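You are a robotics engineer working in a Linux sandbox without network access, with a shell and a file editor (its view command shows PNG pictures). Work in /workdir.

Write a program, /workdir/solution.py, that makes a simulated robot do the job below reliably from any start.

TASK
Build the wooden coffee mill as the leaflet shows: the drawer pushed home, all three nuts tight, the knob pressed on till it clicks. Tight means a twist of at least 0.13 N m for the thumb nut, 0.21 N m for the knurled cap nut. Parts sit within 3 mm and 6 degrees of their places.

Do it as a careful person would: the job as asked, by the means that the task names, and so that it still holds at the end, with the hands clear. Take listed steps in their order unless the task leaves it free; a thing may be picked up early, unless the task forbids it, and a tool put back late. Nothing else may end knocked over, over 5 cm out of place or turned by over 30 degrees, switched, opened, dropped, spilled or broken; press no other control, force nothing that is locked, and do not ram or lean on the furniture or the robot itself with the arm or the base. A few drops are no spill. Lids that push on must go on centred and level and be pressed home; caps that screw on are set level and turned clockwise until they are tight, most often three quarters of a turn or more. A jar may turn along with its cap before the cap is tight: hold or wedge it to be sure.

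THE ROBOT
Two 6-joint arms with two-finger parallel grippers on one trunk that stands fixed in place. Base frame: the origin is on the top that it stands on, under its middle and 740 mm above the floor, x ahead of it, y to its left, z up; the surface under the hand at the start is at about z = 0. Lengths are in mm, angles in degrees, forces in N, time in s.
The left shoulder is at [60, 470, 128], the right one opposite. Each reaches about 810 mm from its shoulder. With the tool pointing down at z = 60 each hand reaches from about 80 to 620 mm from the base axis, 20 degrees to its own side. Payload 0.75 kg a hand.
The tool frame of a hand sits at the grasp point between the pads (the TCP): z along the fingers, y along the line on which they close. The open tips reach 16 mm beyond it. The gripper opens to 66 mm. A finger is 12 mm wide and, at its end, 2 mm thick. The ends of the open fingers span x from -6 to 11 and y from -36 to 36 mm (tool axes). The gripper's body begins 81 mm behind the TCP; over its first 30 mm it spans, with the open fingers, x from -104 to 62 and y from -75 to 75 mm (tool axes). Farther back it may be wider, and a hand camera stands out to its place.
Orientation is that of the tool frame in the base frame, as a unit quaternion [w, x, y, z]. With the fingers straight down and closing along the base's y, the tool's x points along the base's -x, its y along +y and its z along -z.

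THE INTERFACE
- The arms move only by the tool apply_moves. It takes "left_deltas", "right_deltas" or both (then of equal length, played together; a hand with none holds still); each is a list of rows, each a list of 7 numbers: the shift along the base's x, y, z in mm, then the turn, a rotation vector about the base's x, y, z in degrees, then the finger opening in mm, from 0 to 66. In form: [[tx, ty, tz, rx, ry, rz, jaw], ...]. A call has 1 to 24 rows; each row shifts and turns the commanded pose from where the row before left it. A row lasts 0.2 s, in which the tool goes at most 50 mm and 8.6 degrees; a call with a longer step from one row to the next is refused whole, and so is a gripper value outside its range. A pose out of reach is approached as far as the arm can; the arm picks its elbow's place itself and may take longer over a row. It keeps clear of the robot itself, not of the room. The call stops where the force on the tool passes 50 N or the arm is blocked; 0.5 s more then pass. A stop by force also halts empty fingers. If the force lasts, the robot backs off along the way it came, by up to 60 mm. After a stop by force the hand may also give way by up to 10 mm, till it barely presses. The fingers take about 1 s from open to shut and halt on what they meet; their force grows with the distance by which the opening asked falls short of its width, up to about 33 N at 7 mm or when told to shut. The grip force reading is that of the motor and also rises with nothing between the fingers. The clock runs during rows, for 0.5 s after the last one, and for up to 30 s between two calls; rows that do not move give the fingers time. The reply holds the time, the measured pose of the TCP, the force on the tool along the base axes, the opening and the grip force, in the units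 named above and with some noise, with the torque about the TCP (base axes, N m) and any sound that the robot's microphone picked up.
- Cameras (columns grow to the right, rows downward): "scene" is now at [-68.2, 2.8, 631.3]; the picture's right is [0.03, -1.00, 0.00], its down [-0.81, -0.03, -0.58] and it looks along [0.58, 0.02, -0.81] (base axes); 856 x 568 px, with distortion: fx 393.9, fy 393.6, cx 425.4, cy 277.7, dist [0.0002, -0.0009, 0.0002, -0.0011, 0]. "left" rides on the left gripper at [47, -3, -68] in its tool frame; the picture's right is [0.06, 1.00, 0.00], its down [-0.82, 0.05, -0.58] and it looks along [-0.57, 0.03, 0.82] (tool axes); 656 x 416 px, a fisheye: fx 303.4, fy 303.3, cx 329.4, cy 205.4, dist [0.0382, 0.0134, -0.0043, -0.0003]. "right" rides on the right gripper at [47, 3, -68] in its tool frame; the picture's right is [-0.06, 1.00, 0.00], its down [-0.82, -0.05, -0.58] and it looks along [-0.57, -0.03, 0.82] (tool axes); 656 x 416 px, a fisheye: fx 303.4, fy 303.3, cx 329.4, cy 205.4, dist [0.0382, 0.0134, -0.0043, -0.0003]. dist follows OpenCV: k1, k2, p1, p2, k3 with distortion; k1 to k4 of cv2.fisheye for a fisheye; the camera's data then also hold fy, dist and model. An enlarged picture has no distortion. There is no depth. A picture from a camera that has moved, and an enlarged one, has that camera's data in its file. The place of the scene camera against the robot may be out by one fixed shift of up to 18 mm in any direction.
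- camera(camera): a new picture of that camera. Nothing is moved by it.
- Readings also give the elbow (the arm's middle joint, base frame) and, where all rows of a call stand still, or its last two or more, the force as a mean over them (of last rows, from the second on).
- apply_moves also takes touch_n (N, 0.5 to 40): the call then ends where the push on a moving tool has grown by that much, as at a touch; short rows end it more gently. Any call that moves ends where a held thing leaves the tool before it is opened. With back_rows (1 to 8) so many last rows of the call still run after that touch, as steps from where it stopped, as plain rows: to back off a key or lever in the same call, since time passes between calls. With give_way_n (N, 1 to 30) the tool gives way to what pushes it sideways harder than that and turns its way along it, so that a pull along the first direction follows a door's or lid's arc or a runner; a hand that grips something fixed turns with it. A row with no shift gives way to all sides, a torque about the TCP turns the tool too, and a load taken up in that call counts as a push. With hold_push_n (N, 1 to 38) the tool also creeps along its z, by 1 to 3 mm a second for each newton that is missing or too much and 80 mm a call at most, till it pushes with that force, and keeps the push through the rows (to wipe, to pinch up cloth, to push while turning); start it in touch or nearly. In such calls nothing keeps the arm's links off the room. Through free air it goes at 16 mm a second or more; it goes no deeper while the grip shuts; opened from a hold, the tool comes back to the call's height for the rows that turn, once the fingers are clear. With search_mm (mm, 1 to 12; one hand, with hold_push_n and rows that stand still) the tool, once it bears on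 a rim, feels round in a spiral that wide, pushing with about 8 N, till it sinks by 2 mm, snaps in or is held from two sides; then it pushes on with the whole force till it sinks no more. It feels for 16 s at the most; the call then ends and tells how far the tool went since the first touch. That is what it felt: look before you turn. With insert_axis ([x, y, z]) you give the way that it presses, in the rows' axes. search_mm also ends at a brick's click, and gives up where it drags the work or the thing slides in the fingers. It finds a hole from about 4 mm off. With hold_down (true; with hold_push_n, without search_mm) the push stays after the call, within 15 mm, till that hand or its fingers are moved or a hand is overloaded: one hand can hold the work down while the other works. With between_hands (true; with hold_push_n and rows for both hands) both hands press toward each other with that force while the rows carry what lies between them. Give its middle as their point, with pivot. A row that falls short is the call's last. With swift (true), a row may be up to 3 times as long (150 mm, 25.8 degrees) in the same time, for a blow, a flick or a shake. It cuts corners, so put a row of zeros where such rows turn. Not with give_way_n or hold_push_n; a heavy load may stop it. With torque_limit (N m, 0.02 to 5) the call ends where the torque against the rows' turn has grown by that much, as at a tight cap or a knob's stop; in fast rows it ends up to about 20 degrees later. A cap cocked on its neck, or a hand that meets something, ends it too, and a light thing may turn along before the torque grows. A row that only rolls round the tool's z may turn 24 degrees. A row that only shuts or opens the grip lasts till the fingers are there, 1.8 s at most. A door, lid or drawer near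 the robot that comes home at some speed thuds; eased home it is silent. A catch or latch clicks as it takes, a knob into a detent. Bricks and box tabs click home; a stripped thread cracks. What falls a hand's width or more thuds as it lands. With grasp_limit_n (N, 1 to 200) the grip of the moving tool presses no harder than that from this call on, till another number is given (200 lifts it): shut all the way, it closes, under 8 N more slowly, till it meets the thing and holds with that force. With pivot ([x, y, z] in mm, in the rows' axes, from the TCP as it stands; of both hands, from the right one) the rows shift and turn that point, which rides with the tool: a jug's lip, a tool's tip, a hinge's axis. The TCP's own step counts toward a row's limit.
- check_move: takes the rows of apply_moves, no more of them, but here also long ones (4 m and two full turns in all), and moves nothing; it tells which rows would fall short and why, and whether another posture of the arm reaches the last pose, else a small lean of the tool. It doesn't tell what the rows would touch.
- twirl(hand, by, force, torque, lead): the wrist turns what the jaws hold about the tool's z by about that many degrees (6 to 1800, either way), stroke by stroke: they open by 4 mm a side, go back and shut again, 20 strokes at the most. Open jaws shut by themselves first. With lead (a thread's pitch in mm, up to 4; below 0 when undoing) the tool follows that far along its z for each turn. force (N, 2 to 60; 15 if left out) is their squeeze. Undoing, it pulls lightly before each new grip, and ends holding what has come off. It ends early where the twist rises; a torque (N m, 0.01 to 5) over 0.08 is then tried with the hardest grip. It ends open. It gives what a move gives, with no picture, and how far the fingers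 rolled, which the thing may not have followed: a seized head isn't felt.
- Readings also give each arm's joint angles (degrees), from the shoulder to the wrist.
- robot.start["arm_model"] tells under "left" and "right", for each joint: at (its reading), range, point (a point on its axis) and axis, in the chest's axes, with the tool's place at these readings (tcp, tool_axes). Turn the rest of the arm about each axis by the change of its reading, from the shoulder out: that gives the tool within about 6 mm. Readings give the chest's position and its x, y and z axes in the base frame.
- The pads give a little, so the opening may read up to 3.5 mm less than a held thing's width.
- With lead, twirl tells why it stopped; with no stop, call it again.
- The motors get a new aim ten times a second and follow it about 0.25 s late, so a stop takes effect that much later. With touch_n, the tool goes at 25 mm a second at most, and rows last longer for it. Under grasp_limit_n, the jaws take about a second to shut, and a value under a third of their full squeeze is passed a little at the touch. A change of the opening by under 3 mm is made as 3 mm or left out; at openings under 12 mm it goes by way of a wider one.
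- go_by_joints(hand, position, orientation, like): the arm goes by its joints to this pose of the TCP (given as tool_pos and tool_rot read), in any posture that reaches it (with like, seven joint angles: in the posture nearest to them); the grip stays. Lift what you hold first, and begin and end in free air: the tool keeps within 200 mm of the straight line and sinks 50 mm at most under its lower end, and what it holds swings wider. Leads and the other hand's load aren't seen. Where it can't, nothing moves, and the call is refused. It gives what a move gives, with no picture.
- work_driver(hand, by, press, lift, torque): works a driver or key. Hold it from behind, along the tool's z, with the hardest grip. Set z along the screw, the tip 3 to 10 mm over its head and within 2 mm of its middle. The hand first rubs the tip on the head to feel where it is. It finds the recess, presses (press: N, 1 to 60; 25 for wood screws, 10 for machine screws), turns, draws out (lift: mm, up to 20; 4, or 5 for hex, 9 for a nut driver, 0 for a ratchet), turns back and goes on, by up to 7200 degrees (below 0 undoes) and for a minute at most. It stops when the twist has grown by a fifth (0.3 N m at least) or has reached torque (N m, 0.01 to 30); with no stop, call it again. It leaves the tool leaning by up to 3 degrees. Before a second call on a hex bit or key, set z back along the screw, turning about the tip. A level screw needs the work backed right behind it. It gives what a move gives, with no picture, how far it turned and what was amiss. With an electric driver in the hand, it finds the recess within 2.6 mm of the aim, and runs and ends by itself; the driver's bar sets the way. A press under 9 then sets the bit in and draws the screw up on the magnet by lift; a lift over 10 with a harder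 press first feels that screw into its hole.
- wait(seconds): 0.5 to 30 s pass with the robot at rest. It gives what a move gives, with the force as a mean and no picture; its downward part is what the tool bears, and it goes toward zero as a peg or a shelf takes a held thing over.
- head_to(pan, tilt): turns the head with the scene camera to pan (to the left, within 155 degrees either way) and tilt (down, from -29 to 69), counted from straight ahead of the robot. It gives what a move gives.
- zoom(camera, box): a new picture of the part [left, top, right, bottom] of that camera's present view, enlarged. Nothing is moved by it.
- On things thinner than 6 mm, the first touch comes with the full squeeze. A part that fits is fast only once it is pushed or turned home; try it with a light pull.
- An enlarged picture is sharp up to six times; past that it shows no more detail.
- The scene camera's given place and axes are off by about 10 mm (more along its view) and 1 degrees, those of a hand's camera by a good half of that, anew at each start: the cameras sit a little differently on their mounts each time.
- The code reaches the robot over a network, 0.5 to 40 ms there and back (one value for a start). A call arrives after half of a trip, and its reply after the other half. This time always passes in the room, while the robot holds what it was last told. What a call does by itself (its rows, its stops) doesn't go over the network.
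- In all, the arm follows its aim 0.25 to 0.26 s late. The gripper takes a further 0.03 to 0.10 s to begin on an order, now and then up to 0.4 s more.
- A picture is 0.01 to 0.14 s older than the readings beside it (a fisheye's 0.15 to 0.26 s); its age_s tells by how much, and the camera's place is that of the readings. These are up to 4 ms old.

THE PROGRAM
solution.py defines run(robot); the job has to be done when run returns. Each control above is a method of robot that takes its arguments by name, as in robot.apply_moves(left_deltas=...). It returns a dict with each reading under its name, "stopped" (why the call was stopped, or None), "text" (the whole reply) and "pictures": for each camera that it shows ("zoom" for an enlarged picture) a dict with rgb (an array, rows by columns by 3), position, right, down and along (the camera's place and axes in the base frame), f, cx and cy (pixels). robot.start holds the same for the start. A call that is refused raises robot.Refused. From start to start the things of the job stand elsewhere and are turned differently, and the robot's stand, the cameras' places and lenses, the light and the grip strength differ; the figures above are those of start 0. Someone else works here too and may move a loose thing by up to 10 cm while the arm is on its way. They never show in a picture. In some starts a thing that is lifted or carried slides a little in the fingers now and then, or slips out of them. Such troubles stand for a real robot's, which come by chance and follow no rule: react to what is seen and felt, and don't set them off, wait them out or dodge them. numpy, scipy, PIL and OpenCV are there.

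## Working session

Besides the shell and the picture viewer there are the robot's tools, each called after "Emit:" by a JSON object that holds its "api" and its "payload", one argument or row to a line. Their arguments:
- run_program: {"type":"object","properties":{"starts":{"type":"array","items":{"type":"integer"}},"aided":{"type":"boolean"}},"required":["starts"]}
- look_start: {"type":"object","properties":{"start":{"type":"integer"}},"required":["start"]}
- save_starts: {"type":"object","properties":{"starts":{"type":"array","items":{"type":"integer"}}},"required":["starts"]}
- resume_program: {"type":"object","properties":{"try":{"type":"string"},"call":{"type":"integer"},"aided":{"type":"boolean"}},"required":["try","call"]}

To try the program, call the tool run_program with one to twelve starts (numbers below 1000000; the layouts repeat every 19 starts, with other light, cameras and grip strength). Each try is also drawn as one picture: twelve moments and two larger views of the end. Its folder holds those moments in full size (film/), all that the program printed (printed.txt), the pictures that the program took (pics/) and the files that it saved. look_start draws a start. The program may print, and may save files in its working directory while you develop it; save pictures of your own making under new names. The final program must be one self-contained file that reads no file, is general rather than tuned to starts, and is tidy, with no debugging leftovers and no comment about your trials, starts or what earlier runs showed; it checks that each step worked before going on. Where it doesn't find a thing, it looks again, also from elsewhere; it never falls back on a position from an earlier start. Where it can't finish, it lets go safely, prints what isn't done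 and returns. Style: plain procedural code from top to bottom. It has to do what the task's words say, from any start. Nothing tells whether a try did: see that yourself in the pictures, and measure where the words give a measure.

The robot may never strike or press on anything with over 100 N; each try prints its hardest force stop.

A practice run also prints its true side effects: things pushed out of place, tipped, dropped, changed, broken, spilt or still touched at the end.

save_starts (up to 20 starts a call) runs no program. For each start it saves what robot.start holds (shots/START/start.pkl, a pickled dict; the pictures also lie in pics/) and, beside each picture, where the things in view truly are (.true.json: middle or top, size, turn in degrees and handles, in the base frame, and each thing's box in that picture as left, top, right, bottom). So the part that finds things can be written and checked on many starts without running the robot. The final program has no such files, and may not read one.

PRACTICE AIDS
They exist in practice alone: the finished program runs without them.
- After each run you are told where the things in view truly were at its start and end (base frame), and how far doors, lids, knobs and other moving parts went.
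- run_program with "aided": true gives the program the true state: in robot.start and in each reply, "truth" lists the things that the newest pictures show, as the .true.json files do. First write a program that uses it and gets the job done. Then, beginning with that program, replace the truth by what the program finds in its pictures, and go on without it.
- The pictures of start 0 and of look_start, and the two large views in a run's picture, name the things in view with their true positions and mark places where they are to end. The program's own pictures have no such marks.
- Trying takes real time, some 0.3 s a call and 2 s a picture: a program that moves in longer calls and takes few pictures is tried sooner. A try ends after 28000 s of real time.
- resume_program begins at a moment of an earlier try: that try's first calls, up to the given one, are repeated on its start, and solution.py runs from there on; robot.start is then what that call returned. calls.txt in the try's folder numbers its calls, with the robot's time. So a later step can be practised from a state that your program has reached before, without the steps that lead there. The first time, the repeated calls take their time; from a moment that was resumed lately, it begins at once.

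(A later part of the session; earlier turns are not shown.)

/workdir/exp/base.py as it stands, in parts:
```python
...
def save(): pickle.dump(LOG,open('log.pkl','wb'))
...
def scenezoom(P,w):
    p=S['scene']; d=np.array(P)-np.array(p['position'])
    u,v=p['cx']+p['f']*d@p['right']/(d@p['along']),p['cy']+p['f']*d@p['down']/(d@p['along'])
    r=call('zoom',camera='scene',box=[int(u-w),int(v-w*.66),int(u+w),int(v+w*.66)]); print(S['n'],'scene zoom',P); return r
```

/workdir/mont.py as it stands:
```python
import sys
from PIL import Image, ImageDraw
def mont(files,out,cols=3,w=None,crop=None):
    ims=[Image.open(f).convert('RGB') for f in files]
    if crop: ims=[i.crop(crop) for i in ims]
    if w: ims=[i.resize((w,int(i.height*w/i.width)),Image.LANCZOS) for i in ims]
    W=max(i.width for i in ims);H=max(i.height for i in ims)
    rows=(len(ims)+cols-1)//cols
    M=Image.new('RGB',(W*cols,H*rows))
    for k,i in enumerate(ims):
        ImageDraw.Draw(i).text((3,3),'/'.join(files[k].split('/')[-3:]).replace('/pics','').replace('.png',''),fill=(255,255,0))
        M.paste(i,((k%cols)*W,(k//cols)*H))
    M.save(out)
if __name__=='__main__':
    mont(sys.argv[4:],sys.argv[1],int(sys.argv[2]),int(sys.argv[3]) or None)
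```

View /workdir/m.png

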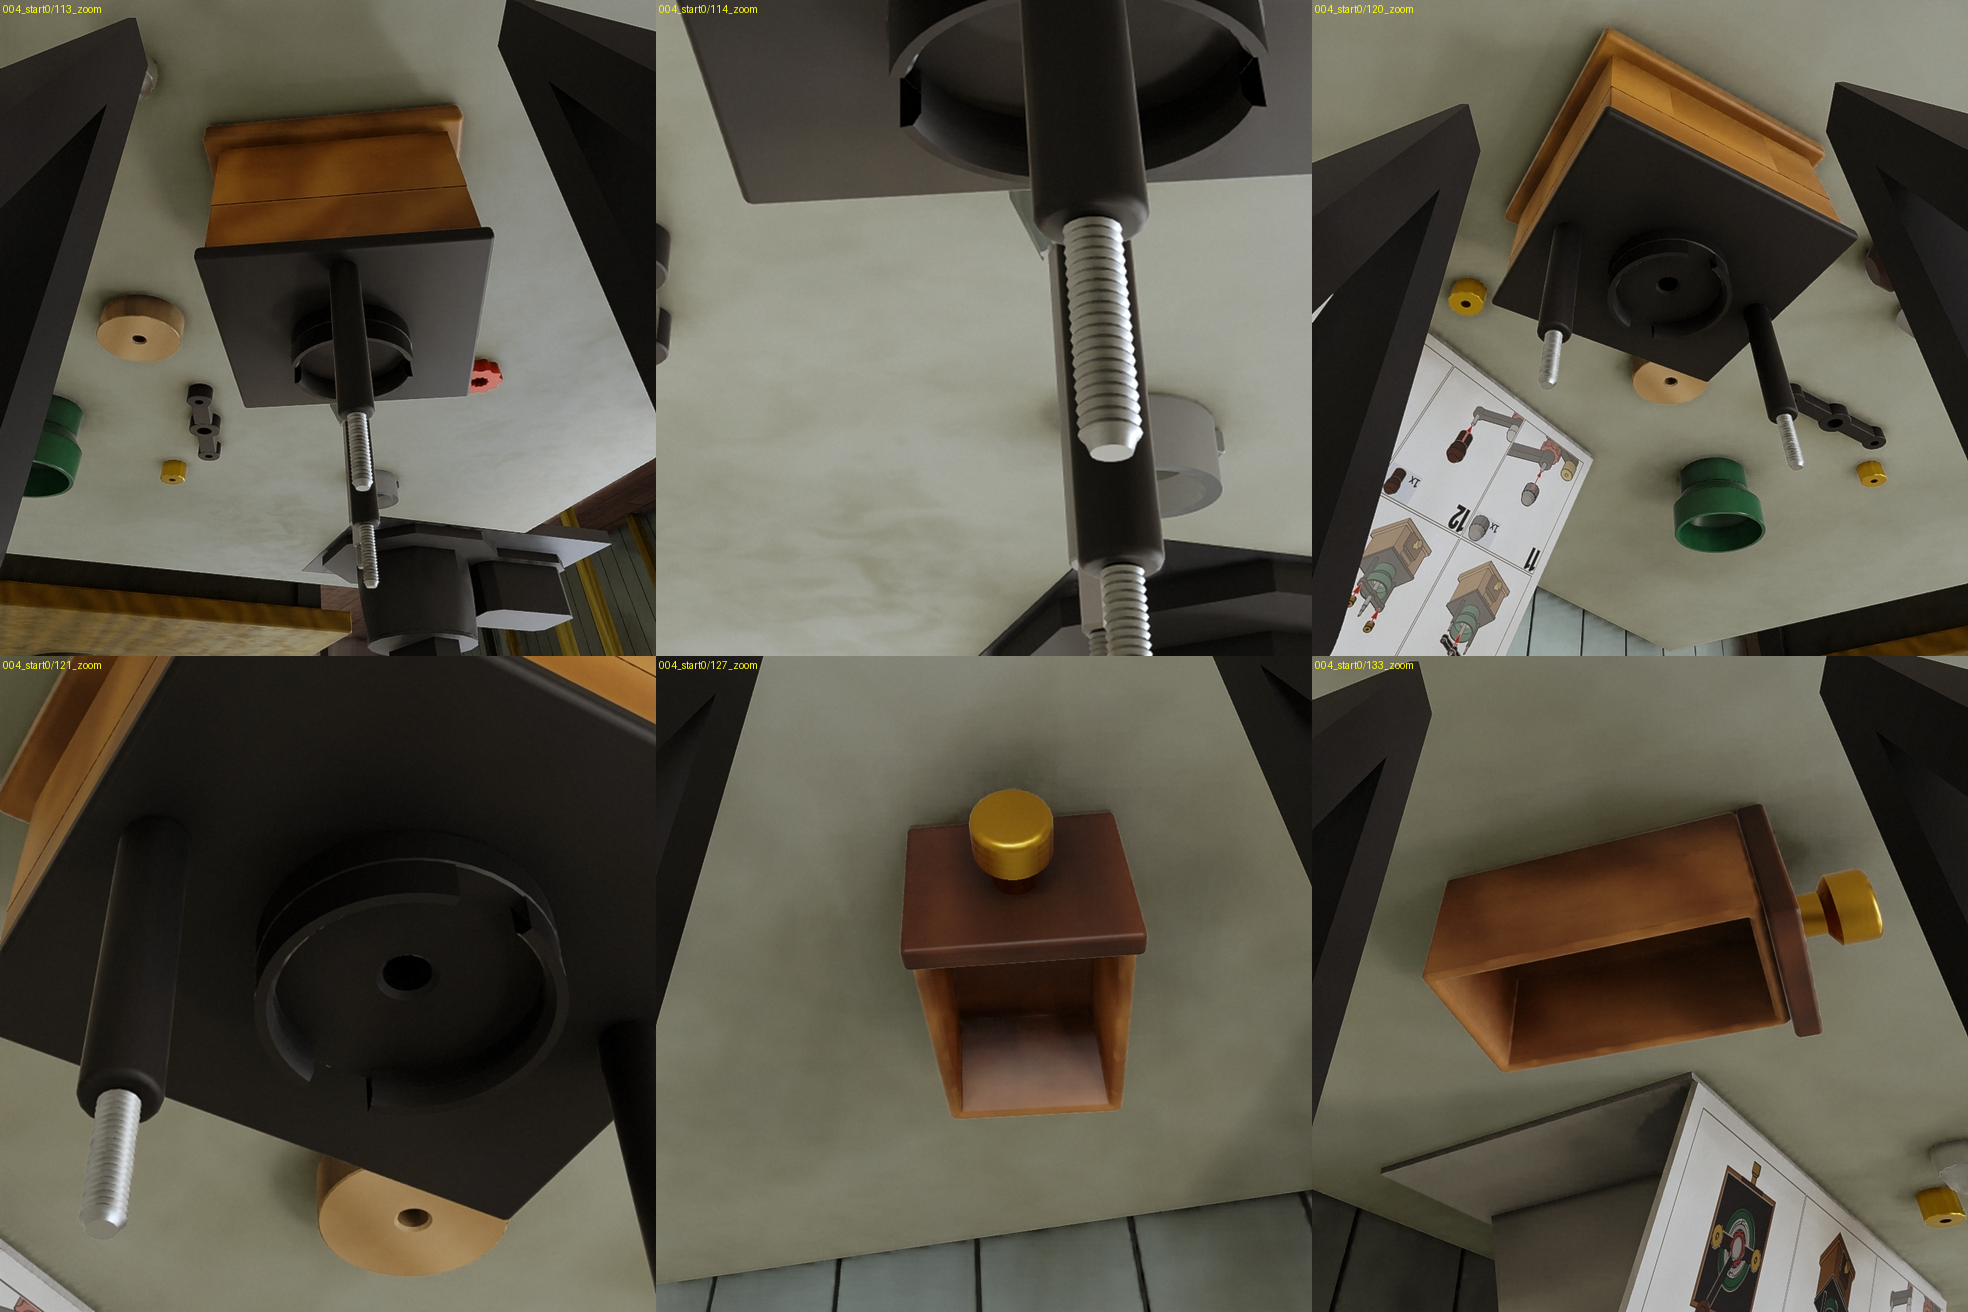

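View /workdir/m2.png

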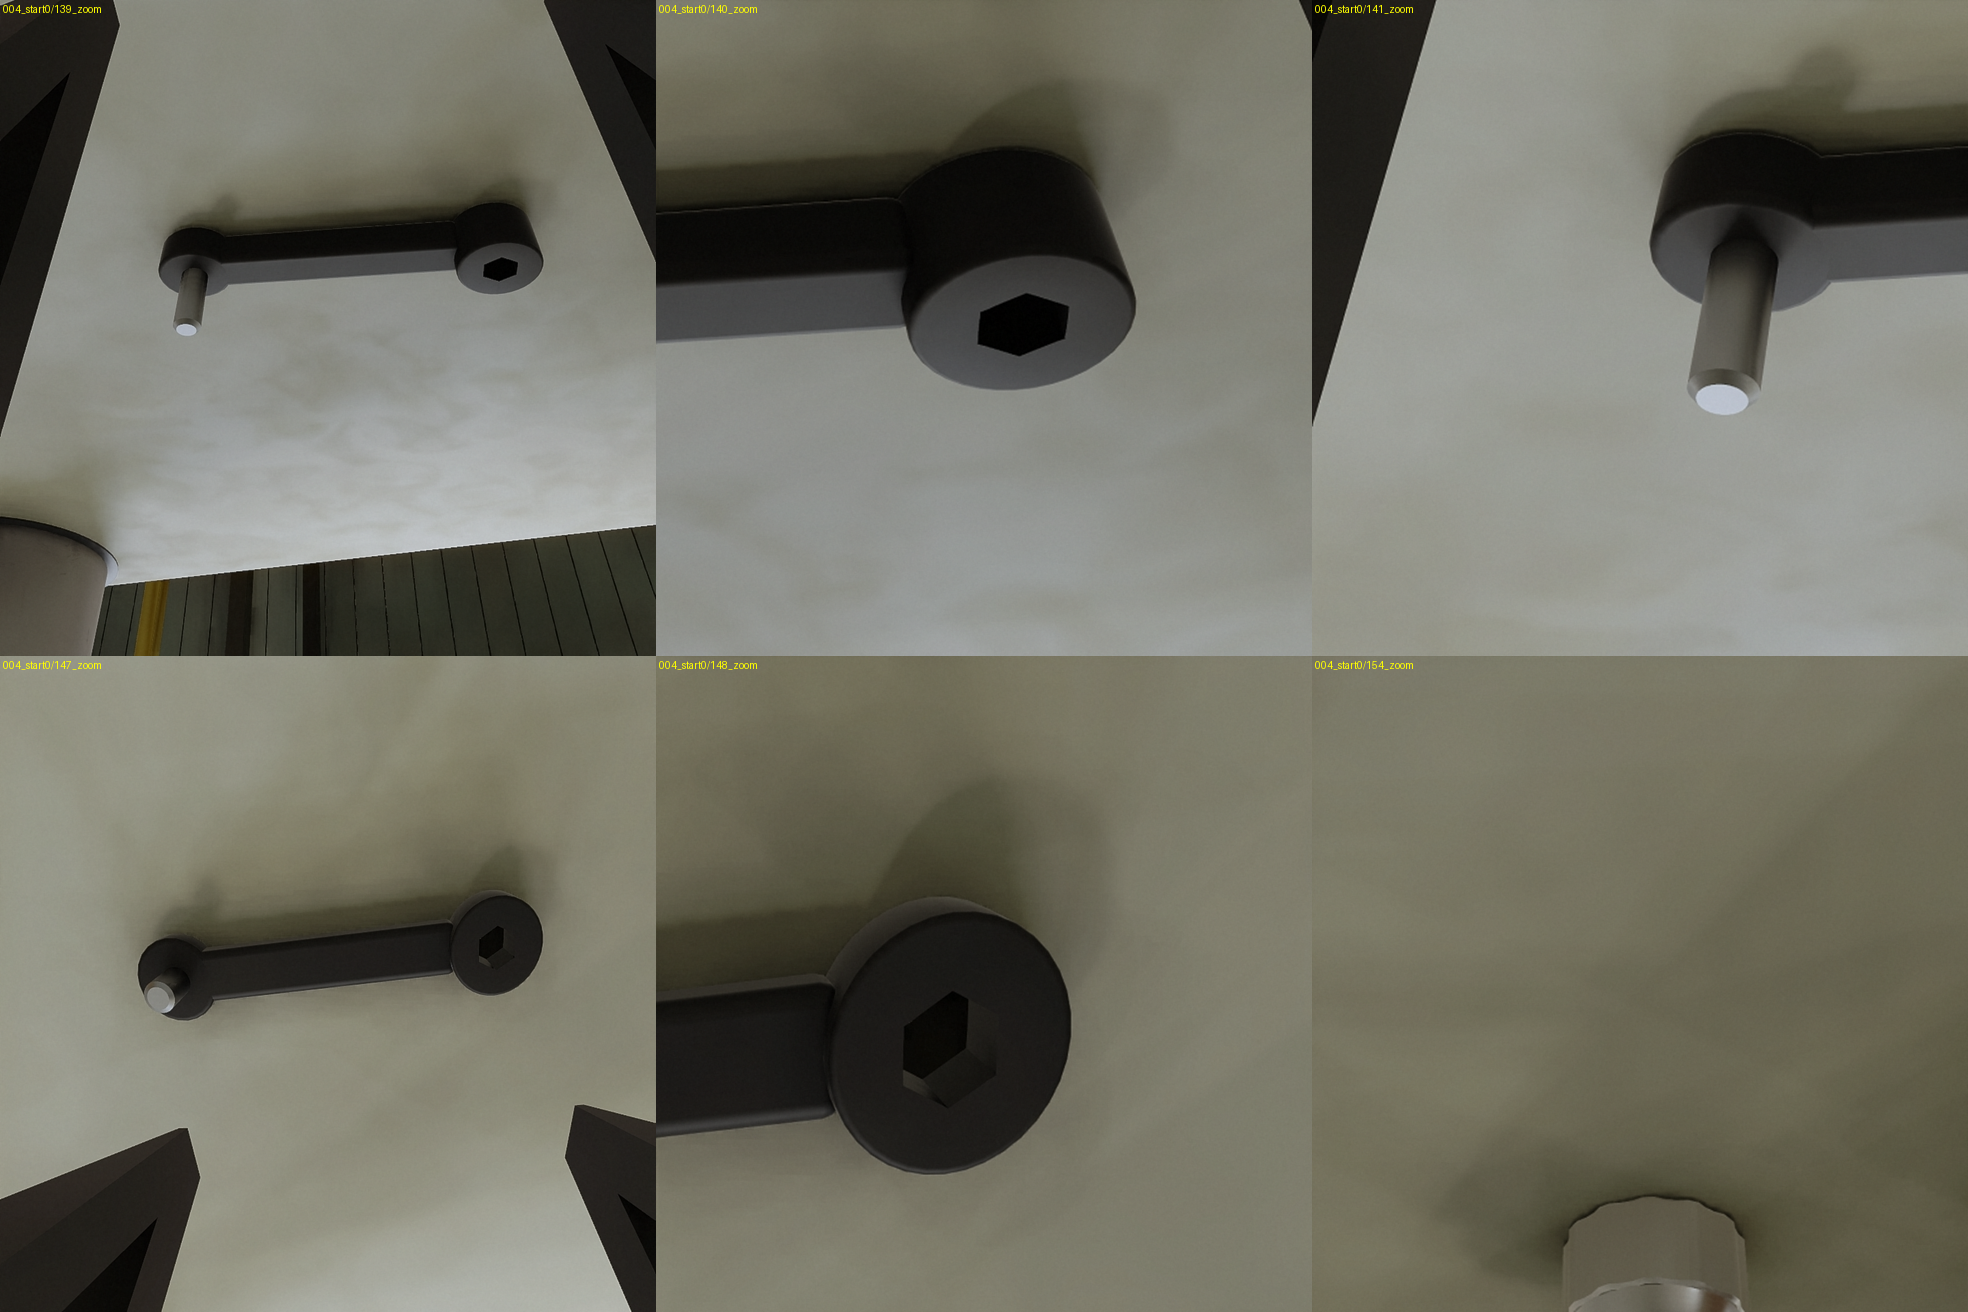

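View /workdir/m3.png

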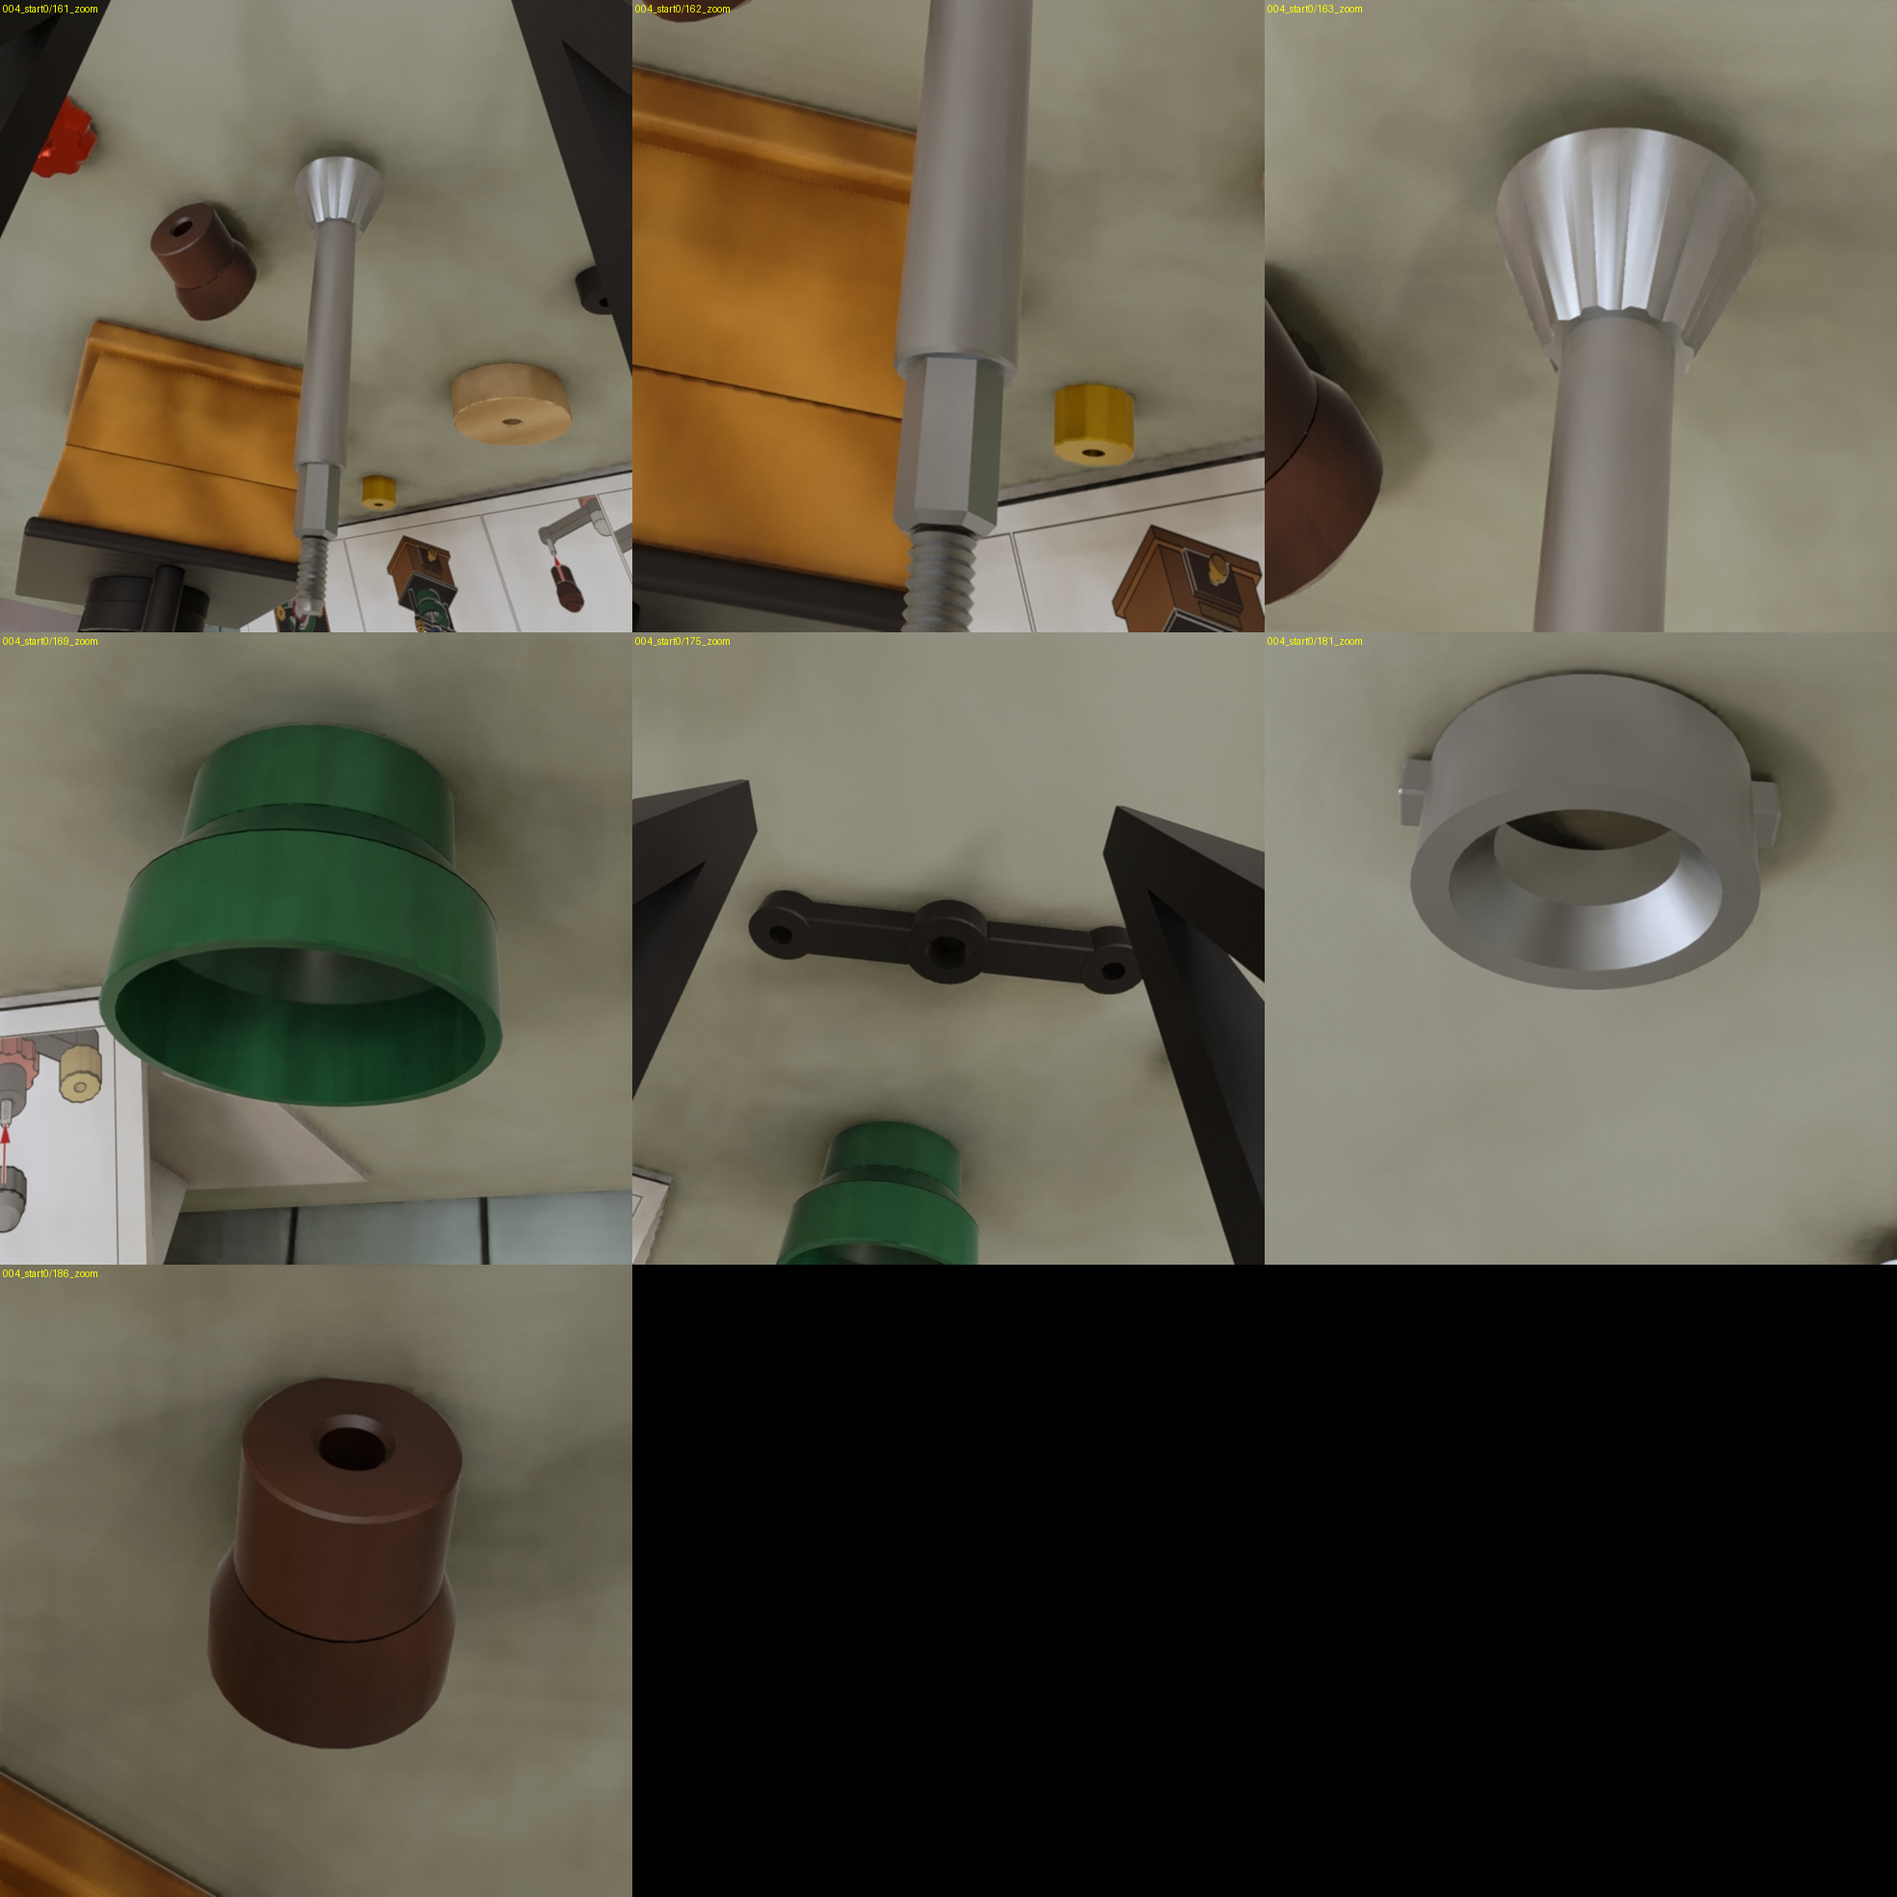

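```bash
cd /workdir; mkdir -p src
cat > src/a_head.py <<'E'
import cv2
import numpy as np
from scipy import ndimage
from scipy.spatial.transform import Rotation

X, Y, Z = np.eye(3)


# ---------------------------------------------------------------- poses (4 x 4 matrices; mm and degrees)

def unit(v):
    v = np.asarray(v, float)
    return v / (np.linalg.norm(v, axis=-1, keepdims=True) + 1e-12)


def pose(place=(0, 0, 0), turn=(0, 0, 0)):
    T = np.eye(4)
    T[:3, :3] = Rotation.from_rotvec(np.array(turn, float), degrees=True).as_matrix()
    T[:3, 3] = place
    return T


def flat(x, y, z, yaw=0.0):
    return pose((x, y, z), (0, 0, yaw))


def inv(T):
    out = np.eye(4)
    out[:3, :3] = T[:3, :3].T
    out[:3, 3] = -T[:3, :3].T @ T[:3, 3]
    return out


def carry(T, points):
    return np.asarray(points, float) @ T[:3, :3].T + T[:3, 3]


def nudge(T, step):
    """T shifted by step[:3] and turned about its own origin by the rotation vector step[3:]."""
    out = pose(turn=step[3:]) @ T
    out[:3, 3] = T[:3, 3] + step[:3]
    return out


def gap(A, B):
    """The step that nudges A onto B."""
    turn = Rotation.from_matrix(B[:3, :3] @ A[:3, :3].T).as_rotvec(degrees=True)
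    return np.r_[B[:3, 3] - A[:3, 3], turn]


def lifted(T, height):
    return pose((0, 0, height)) @ T


def yaw_of(T):
    return np.degrees(np.arctan2(T[1, 0] - T[0, 1], T[0, 0] + T[1, 1]))


def tilt_of(T):
    return np.degrees(np.arccos(np.clip(T[2, 2], -1, 1)))


def wrap(angle, period=360.0):
    return (angle + period / 2) % period - period / 2


def heading(angle):
    a = np.radians(angle)
    return np.stack([np.cos(a), np.sin(a), 0 * a], -1)


def bearing(v):
    return np.degrees(np.arctan2(v[1], v[0]))


def size(v):
    return float(np.linalg.norm(v))

E
cat > src/b_shapes.py <<'E'

# ---------------------------------------------------------------- solids, their edges, and what hides them

CELL = 0.2


def outline_mask(outline, holes=()):
    """A flat shape as a grid of cells, shrunk a little so that a solid does not hide its own edges."""
    low = outline.min(0) - 1
    mask = np.zeros(np.ceil((outline.max(0) + 1 - low) / CELL).astype(int)[::-1], np.uint8)
    for shape, value in [(outline, 1)] + [(hole, 0) for hole in holes]:
        cv2.fillPoly(mask, [np.round((shape - low) / CELL * 16).astype(np.int32)], value, shift=4)
    return cv2.erode(mask, np.ones((3, 3), np.uint8)) > 0, low


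def line_points(a, b, spacing):
    n = int(size(b - a) / spacing + 0.63)
    return a + (np.arange(n)[:, None] + 0.5) / max(n, 1) * (b - a), np.tile(unit(b - a), (n, 1))


def circle_points(radius, z, spacing):
    n = max(10, int(2 * np.pi * radius / spacing + 0.63))
    angles = np.arange(n) * 360 / n
    return heading(angles) * radius + Z * z, heading(angles + 90)


def polygon(radii, count, start=0.0, at=(0, 0)):
    """Corners round a point; the radii repeat count times."""
    radii = np.tile(radii, count)
    return heading(start + np.arange(len(radii)) * 360 / len(radii))[:, :2] * radii[:, None] + at


def lathe(profile, at=np.eye(4), smooth=(), spacing=1.0):
    """A turned solid: its (radius, height) corners, counter-clockwise. The smooth ones show no edge."""
    profile = np.array(profile, float)
    edges = [circle_points(r, z, spacing) for i, (r, z) in enumerate(profile) if r > 0 and i not in smooth]
    radius = profile[:, 0].max()
    solid = np.where(profile[:, :1] > 0, profile, profile - [1, 0])
    return dict(at=at, edges=edges, profile=profile, spacing=spacing, mask=outline_mask(solid),
                low=np.array([-radius, -radius, profile[:, 1].min()]),
                high=np.array([radius, radius, profile[:, 1].max()]))


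def prism(outline, z0, z1, at=np.eye(4), holes=(), spacing=1.0, uprights=True):
    outline, holes = np.array(outline, float), [np.array(hole, float) for hole in holes]
    edges = []
    for shape in [outline] + holes:
        for a, b in zip(shape, np.roll(shape, -1, 0)):
            edges += [line_points(np.r_[a, z], np.r_[b, z], spacing) for z in (z0, z1)]
            if uprights:
                edges.append(line_points(np.r_[a, z0], np.r_[a, z1], spacing))
    return dict(at=at, edges=edges, mask=outline_mask(outline, holes),
                low=np.r_[outline.min(0), z0], high=np.r_[outline.max(0), z1])


def rectangle(x0, x1, y0, y1):
    return [(x0, y0), (x1, y0), (x1, y1), (x0, y1)]


def box(x0, x1, y0, y1, z0, z1, **options):
    return prism(rectangle(x0, x1, y0, y1), z0, z1, **options)


def placed(solids, T):
    return [dict(solid, at=T @ solid['at']) for solid in solids]


def flanks(solid, eye):
    """The lines along which a turned solid curves out of sight."""
    lines = []
    profile = solid['profile']
    for (r0, z0), (r1, z1) in zip(profile, np.roll(profile, -1, 0)):
        if z1 - z0 > 0.01 and r0 + r1 > 0:
            c = (r0 + (r1 - r0) / (z1 - z0) * (eye[2] - z0)) / (size(eye[:2]) + 1e-9)
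            if abs(c) < 0.99:
                for side in (-1, 1):
                    out = heading(bearing(eye) + side * np.degrees(np.arccos(c)))
                    lines.append(line_points(out * r0 + Z * z0, out * r1 + Z * z1, solid['spacing']))
    return lines


def edge_points(solids, eye):
    points, tangents = [], []
    for solid in solids:
        at = solid['at']
        edges = solid['edges'] + (flanks(solid, carry(inv(at), eye)) if 'profile' in solid else [])
        if edges:
            points.append(carry(at, np.concatenate([e[0] for e in edges])))
            tangents.append(np.concatenate([e[1] for e in edges]) @ at[:3, :3].T)
    return np.concatenate(points), np.concatenate(tangents)


def hidden(solids, points, eye):
    """Which of the points have a solid between them and the eye."""
    out = np.zeros(len(points), bool)
    for solid in solids:
        back = inv(solid['at'])
        start = carry(back, points)
        way = carry(back, eye) - start
        way[np.abs(way) < 1e-9] = 1e-9
        a, b = (solid['low'] + 0.15 - start) / way, (solid['high'] - 0.15 - start) / way
        enter, leave = np.maximum(np.minimum(a, b).max(1), 0), np.minimum(np.maximum(a, b).min(1), 1)
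        rays = np.flatnonzero((leave > enter) & ~out)
        if len(rays):
            share = enter[rays, None] + (leave - enter)[rays, None] * np.linspace(0, 1, 28)
            p = start[rays, None] + share[..., None] * way[rays, None]
            if 'profile' in solid:
                p = np.stack([np.hypot(p[..., 0], p[..., 1]), p[..., 2]], -1)
            mask, low = solid['mask']
            cell = np.clip(np.round((p[..., :2] - low) / CELL).astype(int), 0, np.array(mask.shape[::-1]) - 1)
            out[rays] = mask[cell[..., 1], cell[..., 0]].any(1)
    return out

E
cat > src/d_fit.py <<'E'

# ---------------------------------------------------------------- pictures, and fitting solids to their edges

def as_view(picture):
    """A picture with its camera. 'at' is the camera's pose: x to the right, y down, z along the view."""
    at = pose(picture['position'])
    at[:3, :3] = Rotation.from_matrix(np.array([picture[k] for k in ('right', 'down', 'along')]).T).as_matrix()
    rgb = np.asarray(picture['rgb'])
    return dict(at=at, rgb=rgb, tone=np.sqrt(rgb.astype(np.float32) + 4), f=picture['f'],
                centre=np.array([picture['cx'], picture['cy']]), layers={},
                fisheye=picture['dist'] if picture.get('model') == 'fisheye' else None)


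def project(view, points):
    p = carry(inv(view['at']), points)
    if view['fisheye'] is None:
        return p[..., :2] / np.maximum(p[..., 2:], 1e-3) * view['f'] + view['centre']
    r = np.hypot(p[..., :1], p[..., 1:2]) + 1e-9
    a = np.minimum(np.arctan2(r, p[..., 2:]), 1.5)
    return p[..., :2] / r * a * np.polyval(list(view['fisheye'])[::-1] + [1], a * a) * view['f'] + view['centre']


def in_frame(view, pixels, margin=3):
    height, width = view['rgb'].shape[:2]
    inside = (pixels > margin).all(-1) & (pixels < np.array([width, height]) - 1 - margin).all(-1)
    if view['fisheye'] is not None:
        inside &= np.linalg.norm(pixels - view['centre'], axis=-1) < 335
    return inside


def pixels_per_mm(view, point):
    across = unit(np.cross(point - view['at'][:3, 3], view['at'][:3, 1]))
    return size(project(view, point + across) - project(view, point))


def sample(image, pixels):
    """The image's values at these places."""
    places = pixels.reshape(-1, 2).astype(np.float32)
    padded = np.zeros((len(places) // 1024 + 1, 1024, 2), np.float32)
    padded.reshape(-1, 2)[:len(places)] = places
    values = cv2.remap(image, padded, None, cv2.INTER_LINEAR, borderMode=cv2.BORDER_REPLICATE)
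    return values.reshape(padded.size // 2, -1)[:len(places)].reshape(pixels.shape[:-1] + (-1,))


def edge_layer(view, blur):
    """Per pixel, at this blur: the edge's strength and its doubled direction, and the strength of mere grain."""
    blur = 2 ** (round(2 * np.log2(max(blur, 1.0))) / 2)
    if blur not in view['layers']:
        soft = cv2.GaussianBlur(view['tone'], (0, 0), blur)
        gx, gy = (cv2.Sobel(soft, cv2.CV_32F, dx, 1 - dx, ksize=1) * (blur * 1.25) for dx in (1, 0))
        xx, yy, xy = (gx * gx).mean(2), (gy * gy).mean(2), (gx * gy).mean(2)
        grain = max(0.12, 3.0 * float(np.sqrt(np.percentile((xx + yy)[::3, ::3], 35))))
        view['layers'][blur] = np.dstack([xx + yy, xx - yy, 2 * xy]), grain
    return view['layers'][blur]


def visible_edges(solids, T, view, others=()):
    """Edge points and tangents, in the solids' own frame, that this view shows when they stand at T."""
    eye = view['at'][:3, 3]
    points, tangents = edge_points(solids, carry(inv(T), eye))
    keep = np.flatnonzero(in_frame(view, project(view, carry(T, points))))
    keep = keep[~hidden(placed(solids, T) + list(others), carry(T, points[keep]), eye)]
    return points[keep], tangents[keep]


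def edge_pixels(view, T, points, tangents):
    pixels = project(view, carry(T, points))
    along = unit(project(view, carry(T, points + 0.1 * tangents)) - pixels)
    return pixels, np.stack([-along[..., 1], along[..., 0]], -1)


def across(values, normals):
    """From edge_layer's values: the squared strength across the normals less that along the edge."""
    nx, ny = normals[..., 0], normals[..., 1]
    return values[..., 1] * (nx * nx - ny * ny) + values[..., 2] * 2 * nx * ny


def agreement(view, pixels, normals, blur):
    """Near 1 where the picture has an edge of the expected direction, about 0 in clutter or on a blank."""
    layer, grain = edge_layer(view, blur)
    values = sample(layer, pixels)
    return across(values, normals) / (values[..., 0] + 4 * grain ** 2) * in_frame(view, pixels, 0)


def nearest_edges(view, pixels, normals, reach):
    """How far along each normal the likeliest edge lies, and how much it counts."""
    layer, grain = edge_layer(view, reach / 6)
    steps = np.linspace(-1, 1, 25) * max(reach, 3.0)
    values = sample(layer, pixels[:, None] + steps[:, None] * normals[:, None])
    strength = np.sqrt(np.maximum(across(values, normals[:, None]), 0))
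    before, middle, after = strength[:, :-2], strength[:, 1:-1], strength[:, 2:]
    clear = middle ** 2 / (values[:, 1:-1, 0] + grain ** 2)
    merit = ((middle >= before) & (middle > after)) * clear * middle ** 0.3 * np.exp(-2 * (steps[1:-1] / steps[-1]) ** 2)
    pick = np.arange(len(pixels)), merit.argmax(1)
    between = (after[pick] - before[pick]) / (2 * (2 * middle[pick] - before[pick] - after[pick]) + 1e-9)
    weight = (merit[pick] > 0) * clear[pick] ** 2 * middle[pick] / (middle[pick] + 3 * grain)
    return steps[1:-1][pick[1]] + np.clip(between, -1, 1) * (steps[1] - steps[0]), weight


def refine(solids, T, views, spread, others=(), reaches=(2.5, 1.6, 1.0, 0.6, 0.4), guess=None):
    """Moves T until the solids' edges lie on the pictures' edges.

    spread says how far each of the six freedoms may lie from the guess; reaches are the search widths in mm.
    Returns the pose, the share of edge points that found an edge, and the fit's information matrix.
    """
    guess = T if guess is None else guess
    stiff = np.diag(1 / np.array(spread, float) ** 2)
    info, found, count = stiff, 0.0, 0
    for reach in reaches:
        edges = [visible_edges(solids, T, view, others) for view in views]
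        for _ in range(3):
            rows, misses, weights, widths = [], [], [], []
            for view, (points, tangents) in zip(views, edges):
                if len(points):
                    scale = pixels_per_mm(view, carry(T, points.mean(0)))
                    pixels, normals = edge_pixels(view, T, points, tangents)
                    miss, weight = nearest_edges(view, pixels, normals, reach * scale)
                    moved = [project(view, carry(nudge(T, 0.01 * step), points)) - pixels for step in np.eye(6)]
                    rows.append((np.array(moved) * normals).sum(2).T / 0.01)
                    misses.append(miss)
                    weights.append(weight)
                    widths.append(np.full(len(miss), max(reach * scale, 3.0) / 3))
            if not rows:
                return T, 0.0, stiff
            rows, misses, weights, widths = map(np.concatenate, (rows, misses, weights, widths))
            step = np.zeros(6)
            for _ in range(4):
                trust = weights / (1 + ((misses - rows @ step) / widths) ** 2) ** 2
                weighted = rows.T * trust / (2 * widths) ** 2
                info = weighted @ rows + stiff
                step = np.linalg.solve(info, weighted @ misses + stiff @ gap(T, guess))
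            T = nudge(T, step)
            found, count = trust.sum(), len(trust)
    return T, found / max(count, 20), info

E
cat > dev.py <<'E'
import json,pickle,glob,sys,time
from PIL import Image
for f in sorted(glob.glob('/workdir/src/[a-e]_*.py')): exec(compile(open(f).read(),f,'exec'))
np.set_printoptions(precision=2,suppress=True,linewidth=200)
def load(path):
    path=path.replace('.png','')
    p=json.load(open(path+'.json')); p['rgb']=np.array(Image.open(path+'.png').convert('RGB')); return as_view(p)
def rp(run,n):
    return load(glob.glob(f'/workdir/runs/{run:03d}_*/pics/{n:03d}_*.png')[0])
def draw(view,items,others=(),gamma=0.6,k=1,crop=False):
    im=(255*(view['rgb']/255.)**gamma).astype(np.uint8)
    im=cv2.resize(im,None,fx=k,fy=k,interpolation=cv2.INTER_CUBIC); allp=[]
    for j,(solids,T) in enumerate(items):
        oth=list(others)+[s for i,(ss,TT) in enumerate(items) if i!=j for s in placed(ss,TT)]
        P,Tn=visible_edges(solids,T,view,oth)
        for u in (project(view,carry(T,P))+.5)*k-.5:
            cv2.circle(im,(int(u[0]*16),int(u[1]*16)),14,[(255,0,255),(0,255,255),(255,0,0),(0,255,0)][j%4],-1,cv2.LINE_AA,4); allp.append(u)
    if crop and allp:
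        a=np.maximum(np.min(allp,0)-25,0).astype(int);b=(np.max(allp,0)+25).astype(int); im=im[a[1]:b[1],a[0]:b[0]]
    return im
def tile(ims,out='m.png',cols=3,w=640):
    ims=[cv2.resize(i,None,fx=w/max(i.shape[:2]),fy=w/max(i.shape[:2]),interpolation=cv2.INTER_AREA if max(i.shape[:2])>w else cv2.INTER_CUBIC) for i in ims]
    H=max(i.shape[0] for i in ims); rows=(len(ims)+cols-1)//cols
    M=np.zeros((H*rows,w*cols,3),np.uint8)
    for n,i in enumerate(ims): M[(n//cols)*H:(n//cols)*H+i.shape[0],(n%cols)*w:(n%cols)*w+i.shape[1]]=i[:,:w]
    Image.fromarray(M).save(out)
def shift_search(solids,T,view,mm,blur_mm=0.6,others=(),top=4):
    P,Tn=visible_edges(solids,T,view,others)
    sc=pixels_per_mm(view,carry(T,P.mean(0))); st=max(1,len(P)//250); px,nm=edge_pixels(view,T,P[::st],Tn[::st])
    g=np.arange(-mm,mm+.01,blur_mm*1.5)*sc
    G=np.stack(np.meshgrid(g,g),-1)
    s=agreement(view,px[None,None]+G[:,:,None],nm,blur_mm*sc).mean(-1)
    pk=np.argwhere(s==ndimage.maximum_filter(s,5)); pk=pk[np.argsort(-s[tuple(pk.T)])][:top]
    c=carry(T,P.mean(0)); out=[]
    for i,j in pk:
        a=view['at']; d=carry(inv(a),c); d2=d+np.r_[G[i,j]/view['f']*d[2],0]
        w=np.cross(unit(d),unit(d2)); out.append(a@pose(turn=np.degrees(w))@inv(a)@T)
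    return out
def locate(solids,T,view,mm=25,blur=0.8,spread=(20,20,20,4,4,4)):
    r=[refine(solids,c,[view],spread,reaches=(5,3,2,1.2,.7,.4)) for c in shift_search(solids,T,view,mm,blur)]
    return max(r,key=lambda x:x[1])
def fitshape(make,par,free,obs,reaches=(2,1.2,.8,.5,.4,.3),sig=3.):
    """obs: list of [views,T]; joint fit of shape and poses"""
    par=dict(par); p0=dict(par); n=len(free)
    for reach in reaches:
      for it in range(2):
        base=make(par); pert=[make(dict(par,**{k:par[k]+1e-3})) for k in free]
        H=np.zeros((n+6*len(obs),)*2); g=np.zeros(len(H)); data=[]
        for o,(views,T) in enumerate(obs):
          for v in views:
            eye=carry(inv(T),v['at'][:3,3]); P,Tn=edge_points(base,eye)
            k=in_frame(v,project(v,carry(T,P)))&~hidden(base,P,eye)
            px,nm=edge_pixels(v,T,P[k],Tn[k]); sc=pixels_per_mm(v,carry(T,P[k].mean(0)))
            m,w=nearest_edges(v,px,nm,reach*sc); J=np.zeros((k.sum(),len(H)))
            for i,s in enumerate(pert):
                Q=edge_points(s,eye)[0]
                if len(Q)==len(P): J[:,i]=((project(v,carry(T,Q[k]))-px)*nm).sum(1)/1e-3
            for i,s in enumerate(np.eye(6)): J[:,n+6*o+i]=((project(v,carry(nudge(T,.01*s),P[k]))-px)*nm).sum(1)/.01
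            data.append((J,m,w,np.full(len(m),max(reach*sc,3)/3)))
        J,m,w,wd=[np.concatenate(x) for x in zip(*data)]
        pr=np.r_[np.full(n,1/sig**2),np.tile([.01,.01,.01,.05,.05,.05],len(obs))]; x=np.zeros(len(H))
        for _ in range(4):
            t=w/(1+((m-J@x)/wd)**2)**2/(2*wd)**2; H=(J.T*t)@J+np.diag(pr)
            x=np.linalg.solve(H,(J.T*t)@m+pr*np.r_[[p0[k]-par[k] for k in free],np.zeros(6*len(obs))])
        for i,k in enumerate(free): par[k]+=x[i]
        for o in range(len(obs)): obs[o][1]=nudge(obs[o][1],x[n+6*o:n+6*o+6])
    sd=np.sqrt(np.diag(np.linalg.inv(H)))
    print(' '.join(f'{k}={par[k]:.2f}({sd[i]:.2f})' for i,k in enumerate(free)))
    return par
E
cat > g1.py <<'E'
from dev import *
def case(p):
    g=type('P',(),p)
    s=[box(-68,68,-64,64,0,g.bh,spacing=2),box(-g.wx,g.wx,-g.wy,g.wy,g.bh,g.t0,spacing=2),box(-g.tx,g.tx,-g.ty,g.ty,g.t0,g.t1,spacing=2),
       lathe([(g.hr,g.t1),(g.so,g.t1),(g.so,g.s1),(g.si,g.s1),(g.si,g.s0),(g.hr+g.hc,g.s0),(g.hr,g.s0-g.hc)],smooth=(0,),spacing=1.5)]
    for x in (-g.px,g.px): s.append(lathe([(0,g.t1),(g.pr,g.t1),(g.pr,g.p1-.7),(g.pr-.7,g.p1),(g.sr,g.p1),(g.sr,g.top-1.5),(g.sr-1.1,g.top),(0,g.top)],flat(x,0,0),smooth=(3,)))
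    return s
par=dict(bh=10,wx=60,wy=56,t0=74,t1=78,tx=64,ty=60,hr=4,hc=1,so=26,si=23,s0=84,s1=92,px=49,pr=6,p1=134,sr=3,top=156)
if __name__=='__main__':
    T0=flat(362,-84,0,114)
    vs=[rp(4,102),rp(3,88),rp(4,113),rp(4,120)]
    obs=[]
    for v in vs:
        T,sc,_=locate(case(par),T0,v,30,1.5); print(gap(T0,T),sc); obs.append([[v],T])
    par=fitshape(case,par,list(par),obs,reaches=(5,4,3,2,1.2,.8))
    for o in obs: print(gap(T0,o[1]))
    tile([draw(o[0][0],[(case(par),o[1])],crop=True,k=2) for o in obs],cols=2,w=800)
E
time python3 g1.py
```

```text
[ 12.9  -17.04  -7.79  -1.91   1.15  -1.09] 0.2209598369673599
[-3.74 10.42 -5.26  0.39  1.21  3.09] 0.2596904261243577
[-14.42  -2.95  -6.09  -1.18  -0.52   3.51] 0.25507239410196525
[-13.14   8.25  -1.15  -0.6    1.25   3.19] 0.24098596702795166
bh=9.17(0.34) wx=59.88(0.11) wy=55.96(0.10) t0=74.60(0.43) t1=74.61(0.43) tx=63.10(0.11) ty=59.47(0.11) hr=4.37(0.15) hc=-0.05(0.19) so=24.79(0.09) si=24.84(0.09) s0=83.45(0.45) s1=92.95(0.44) px=49.83(0.10) pr=5.85(0.04) p1=132.89(0.51) sr=2.95(0.06) top=152.86(0.52)
[  7.47 -15.62   2.97  -1.56   0.05  -0.86]
[-3.8  10.35 -1.27 -0.09  0.35  2.97]
[-13.61  -2.3   -3.63   0.68  -0.29   3.05]
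[-10.03   9.73  -0.31  -0.3   -0.29   2.91]
real	0m5.488s
user	0m6.538s
sys	0m0.301s
```

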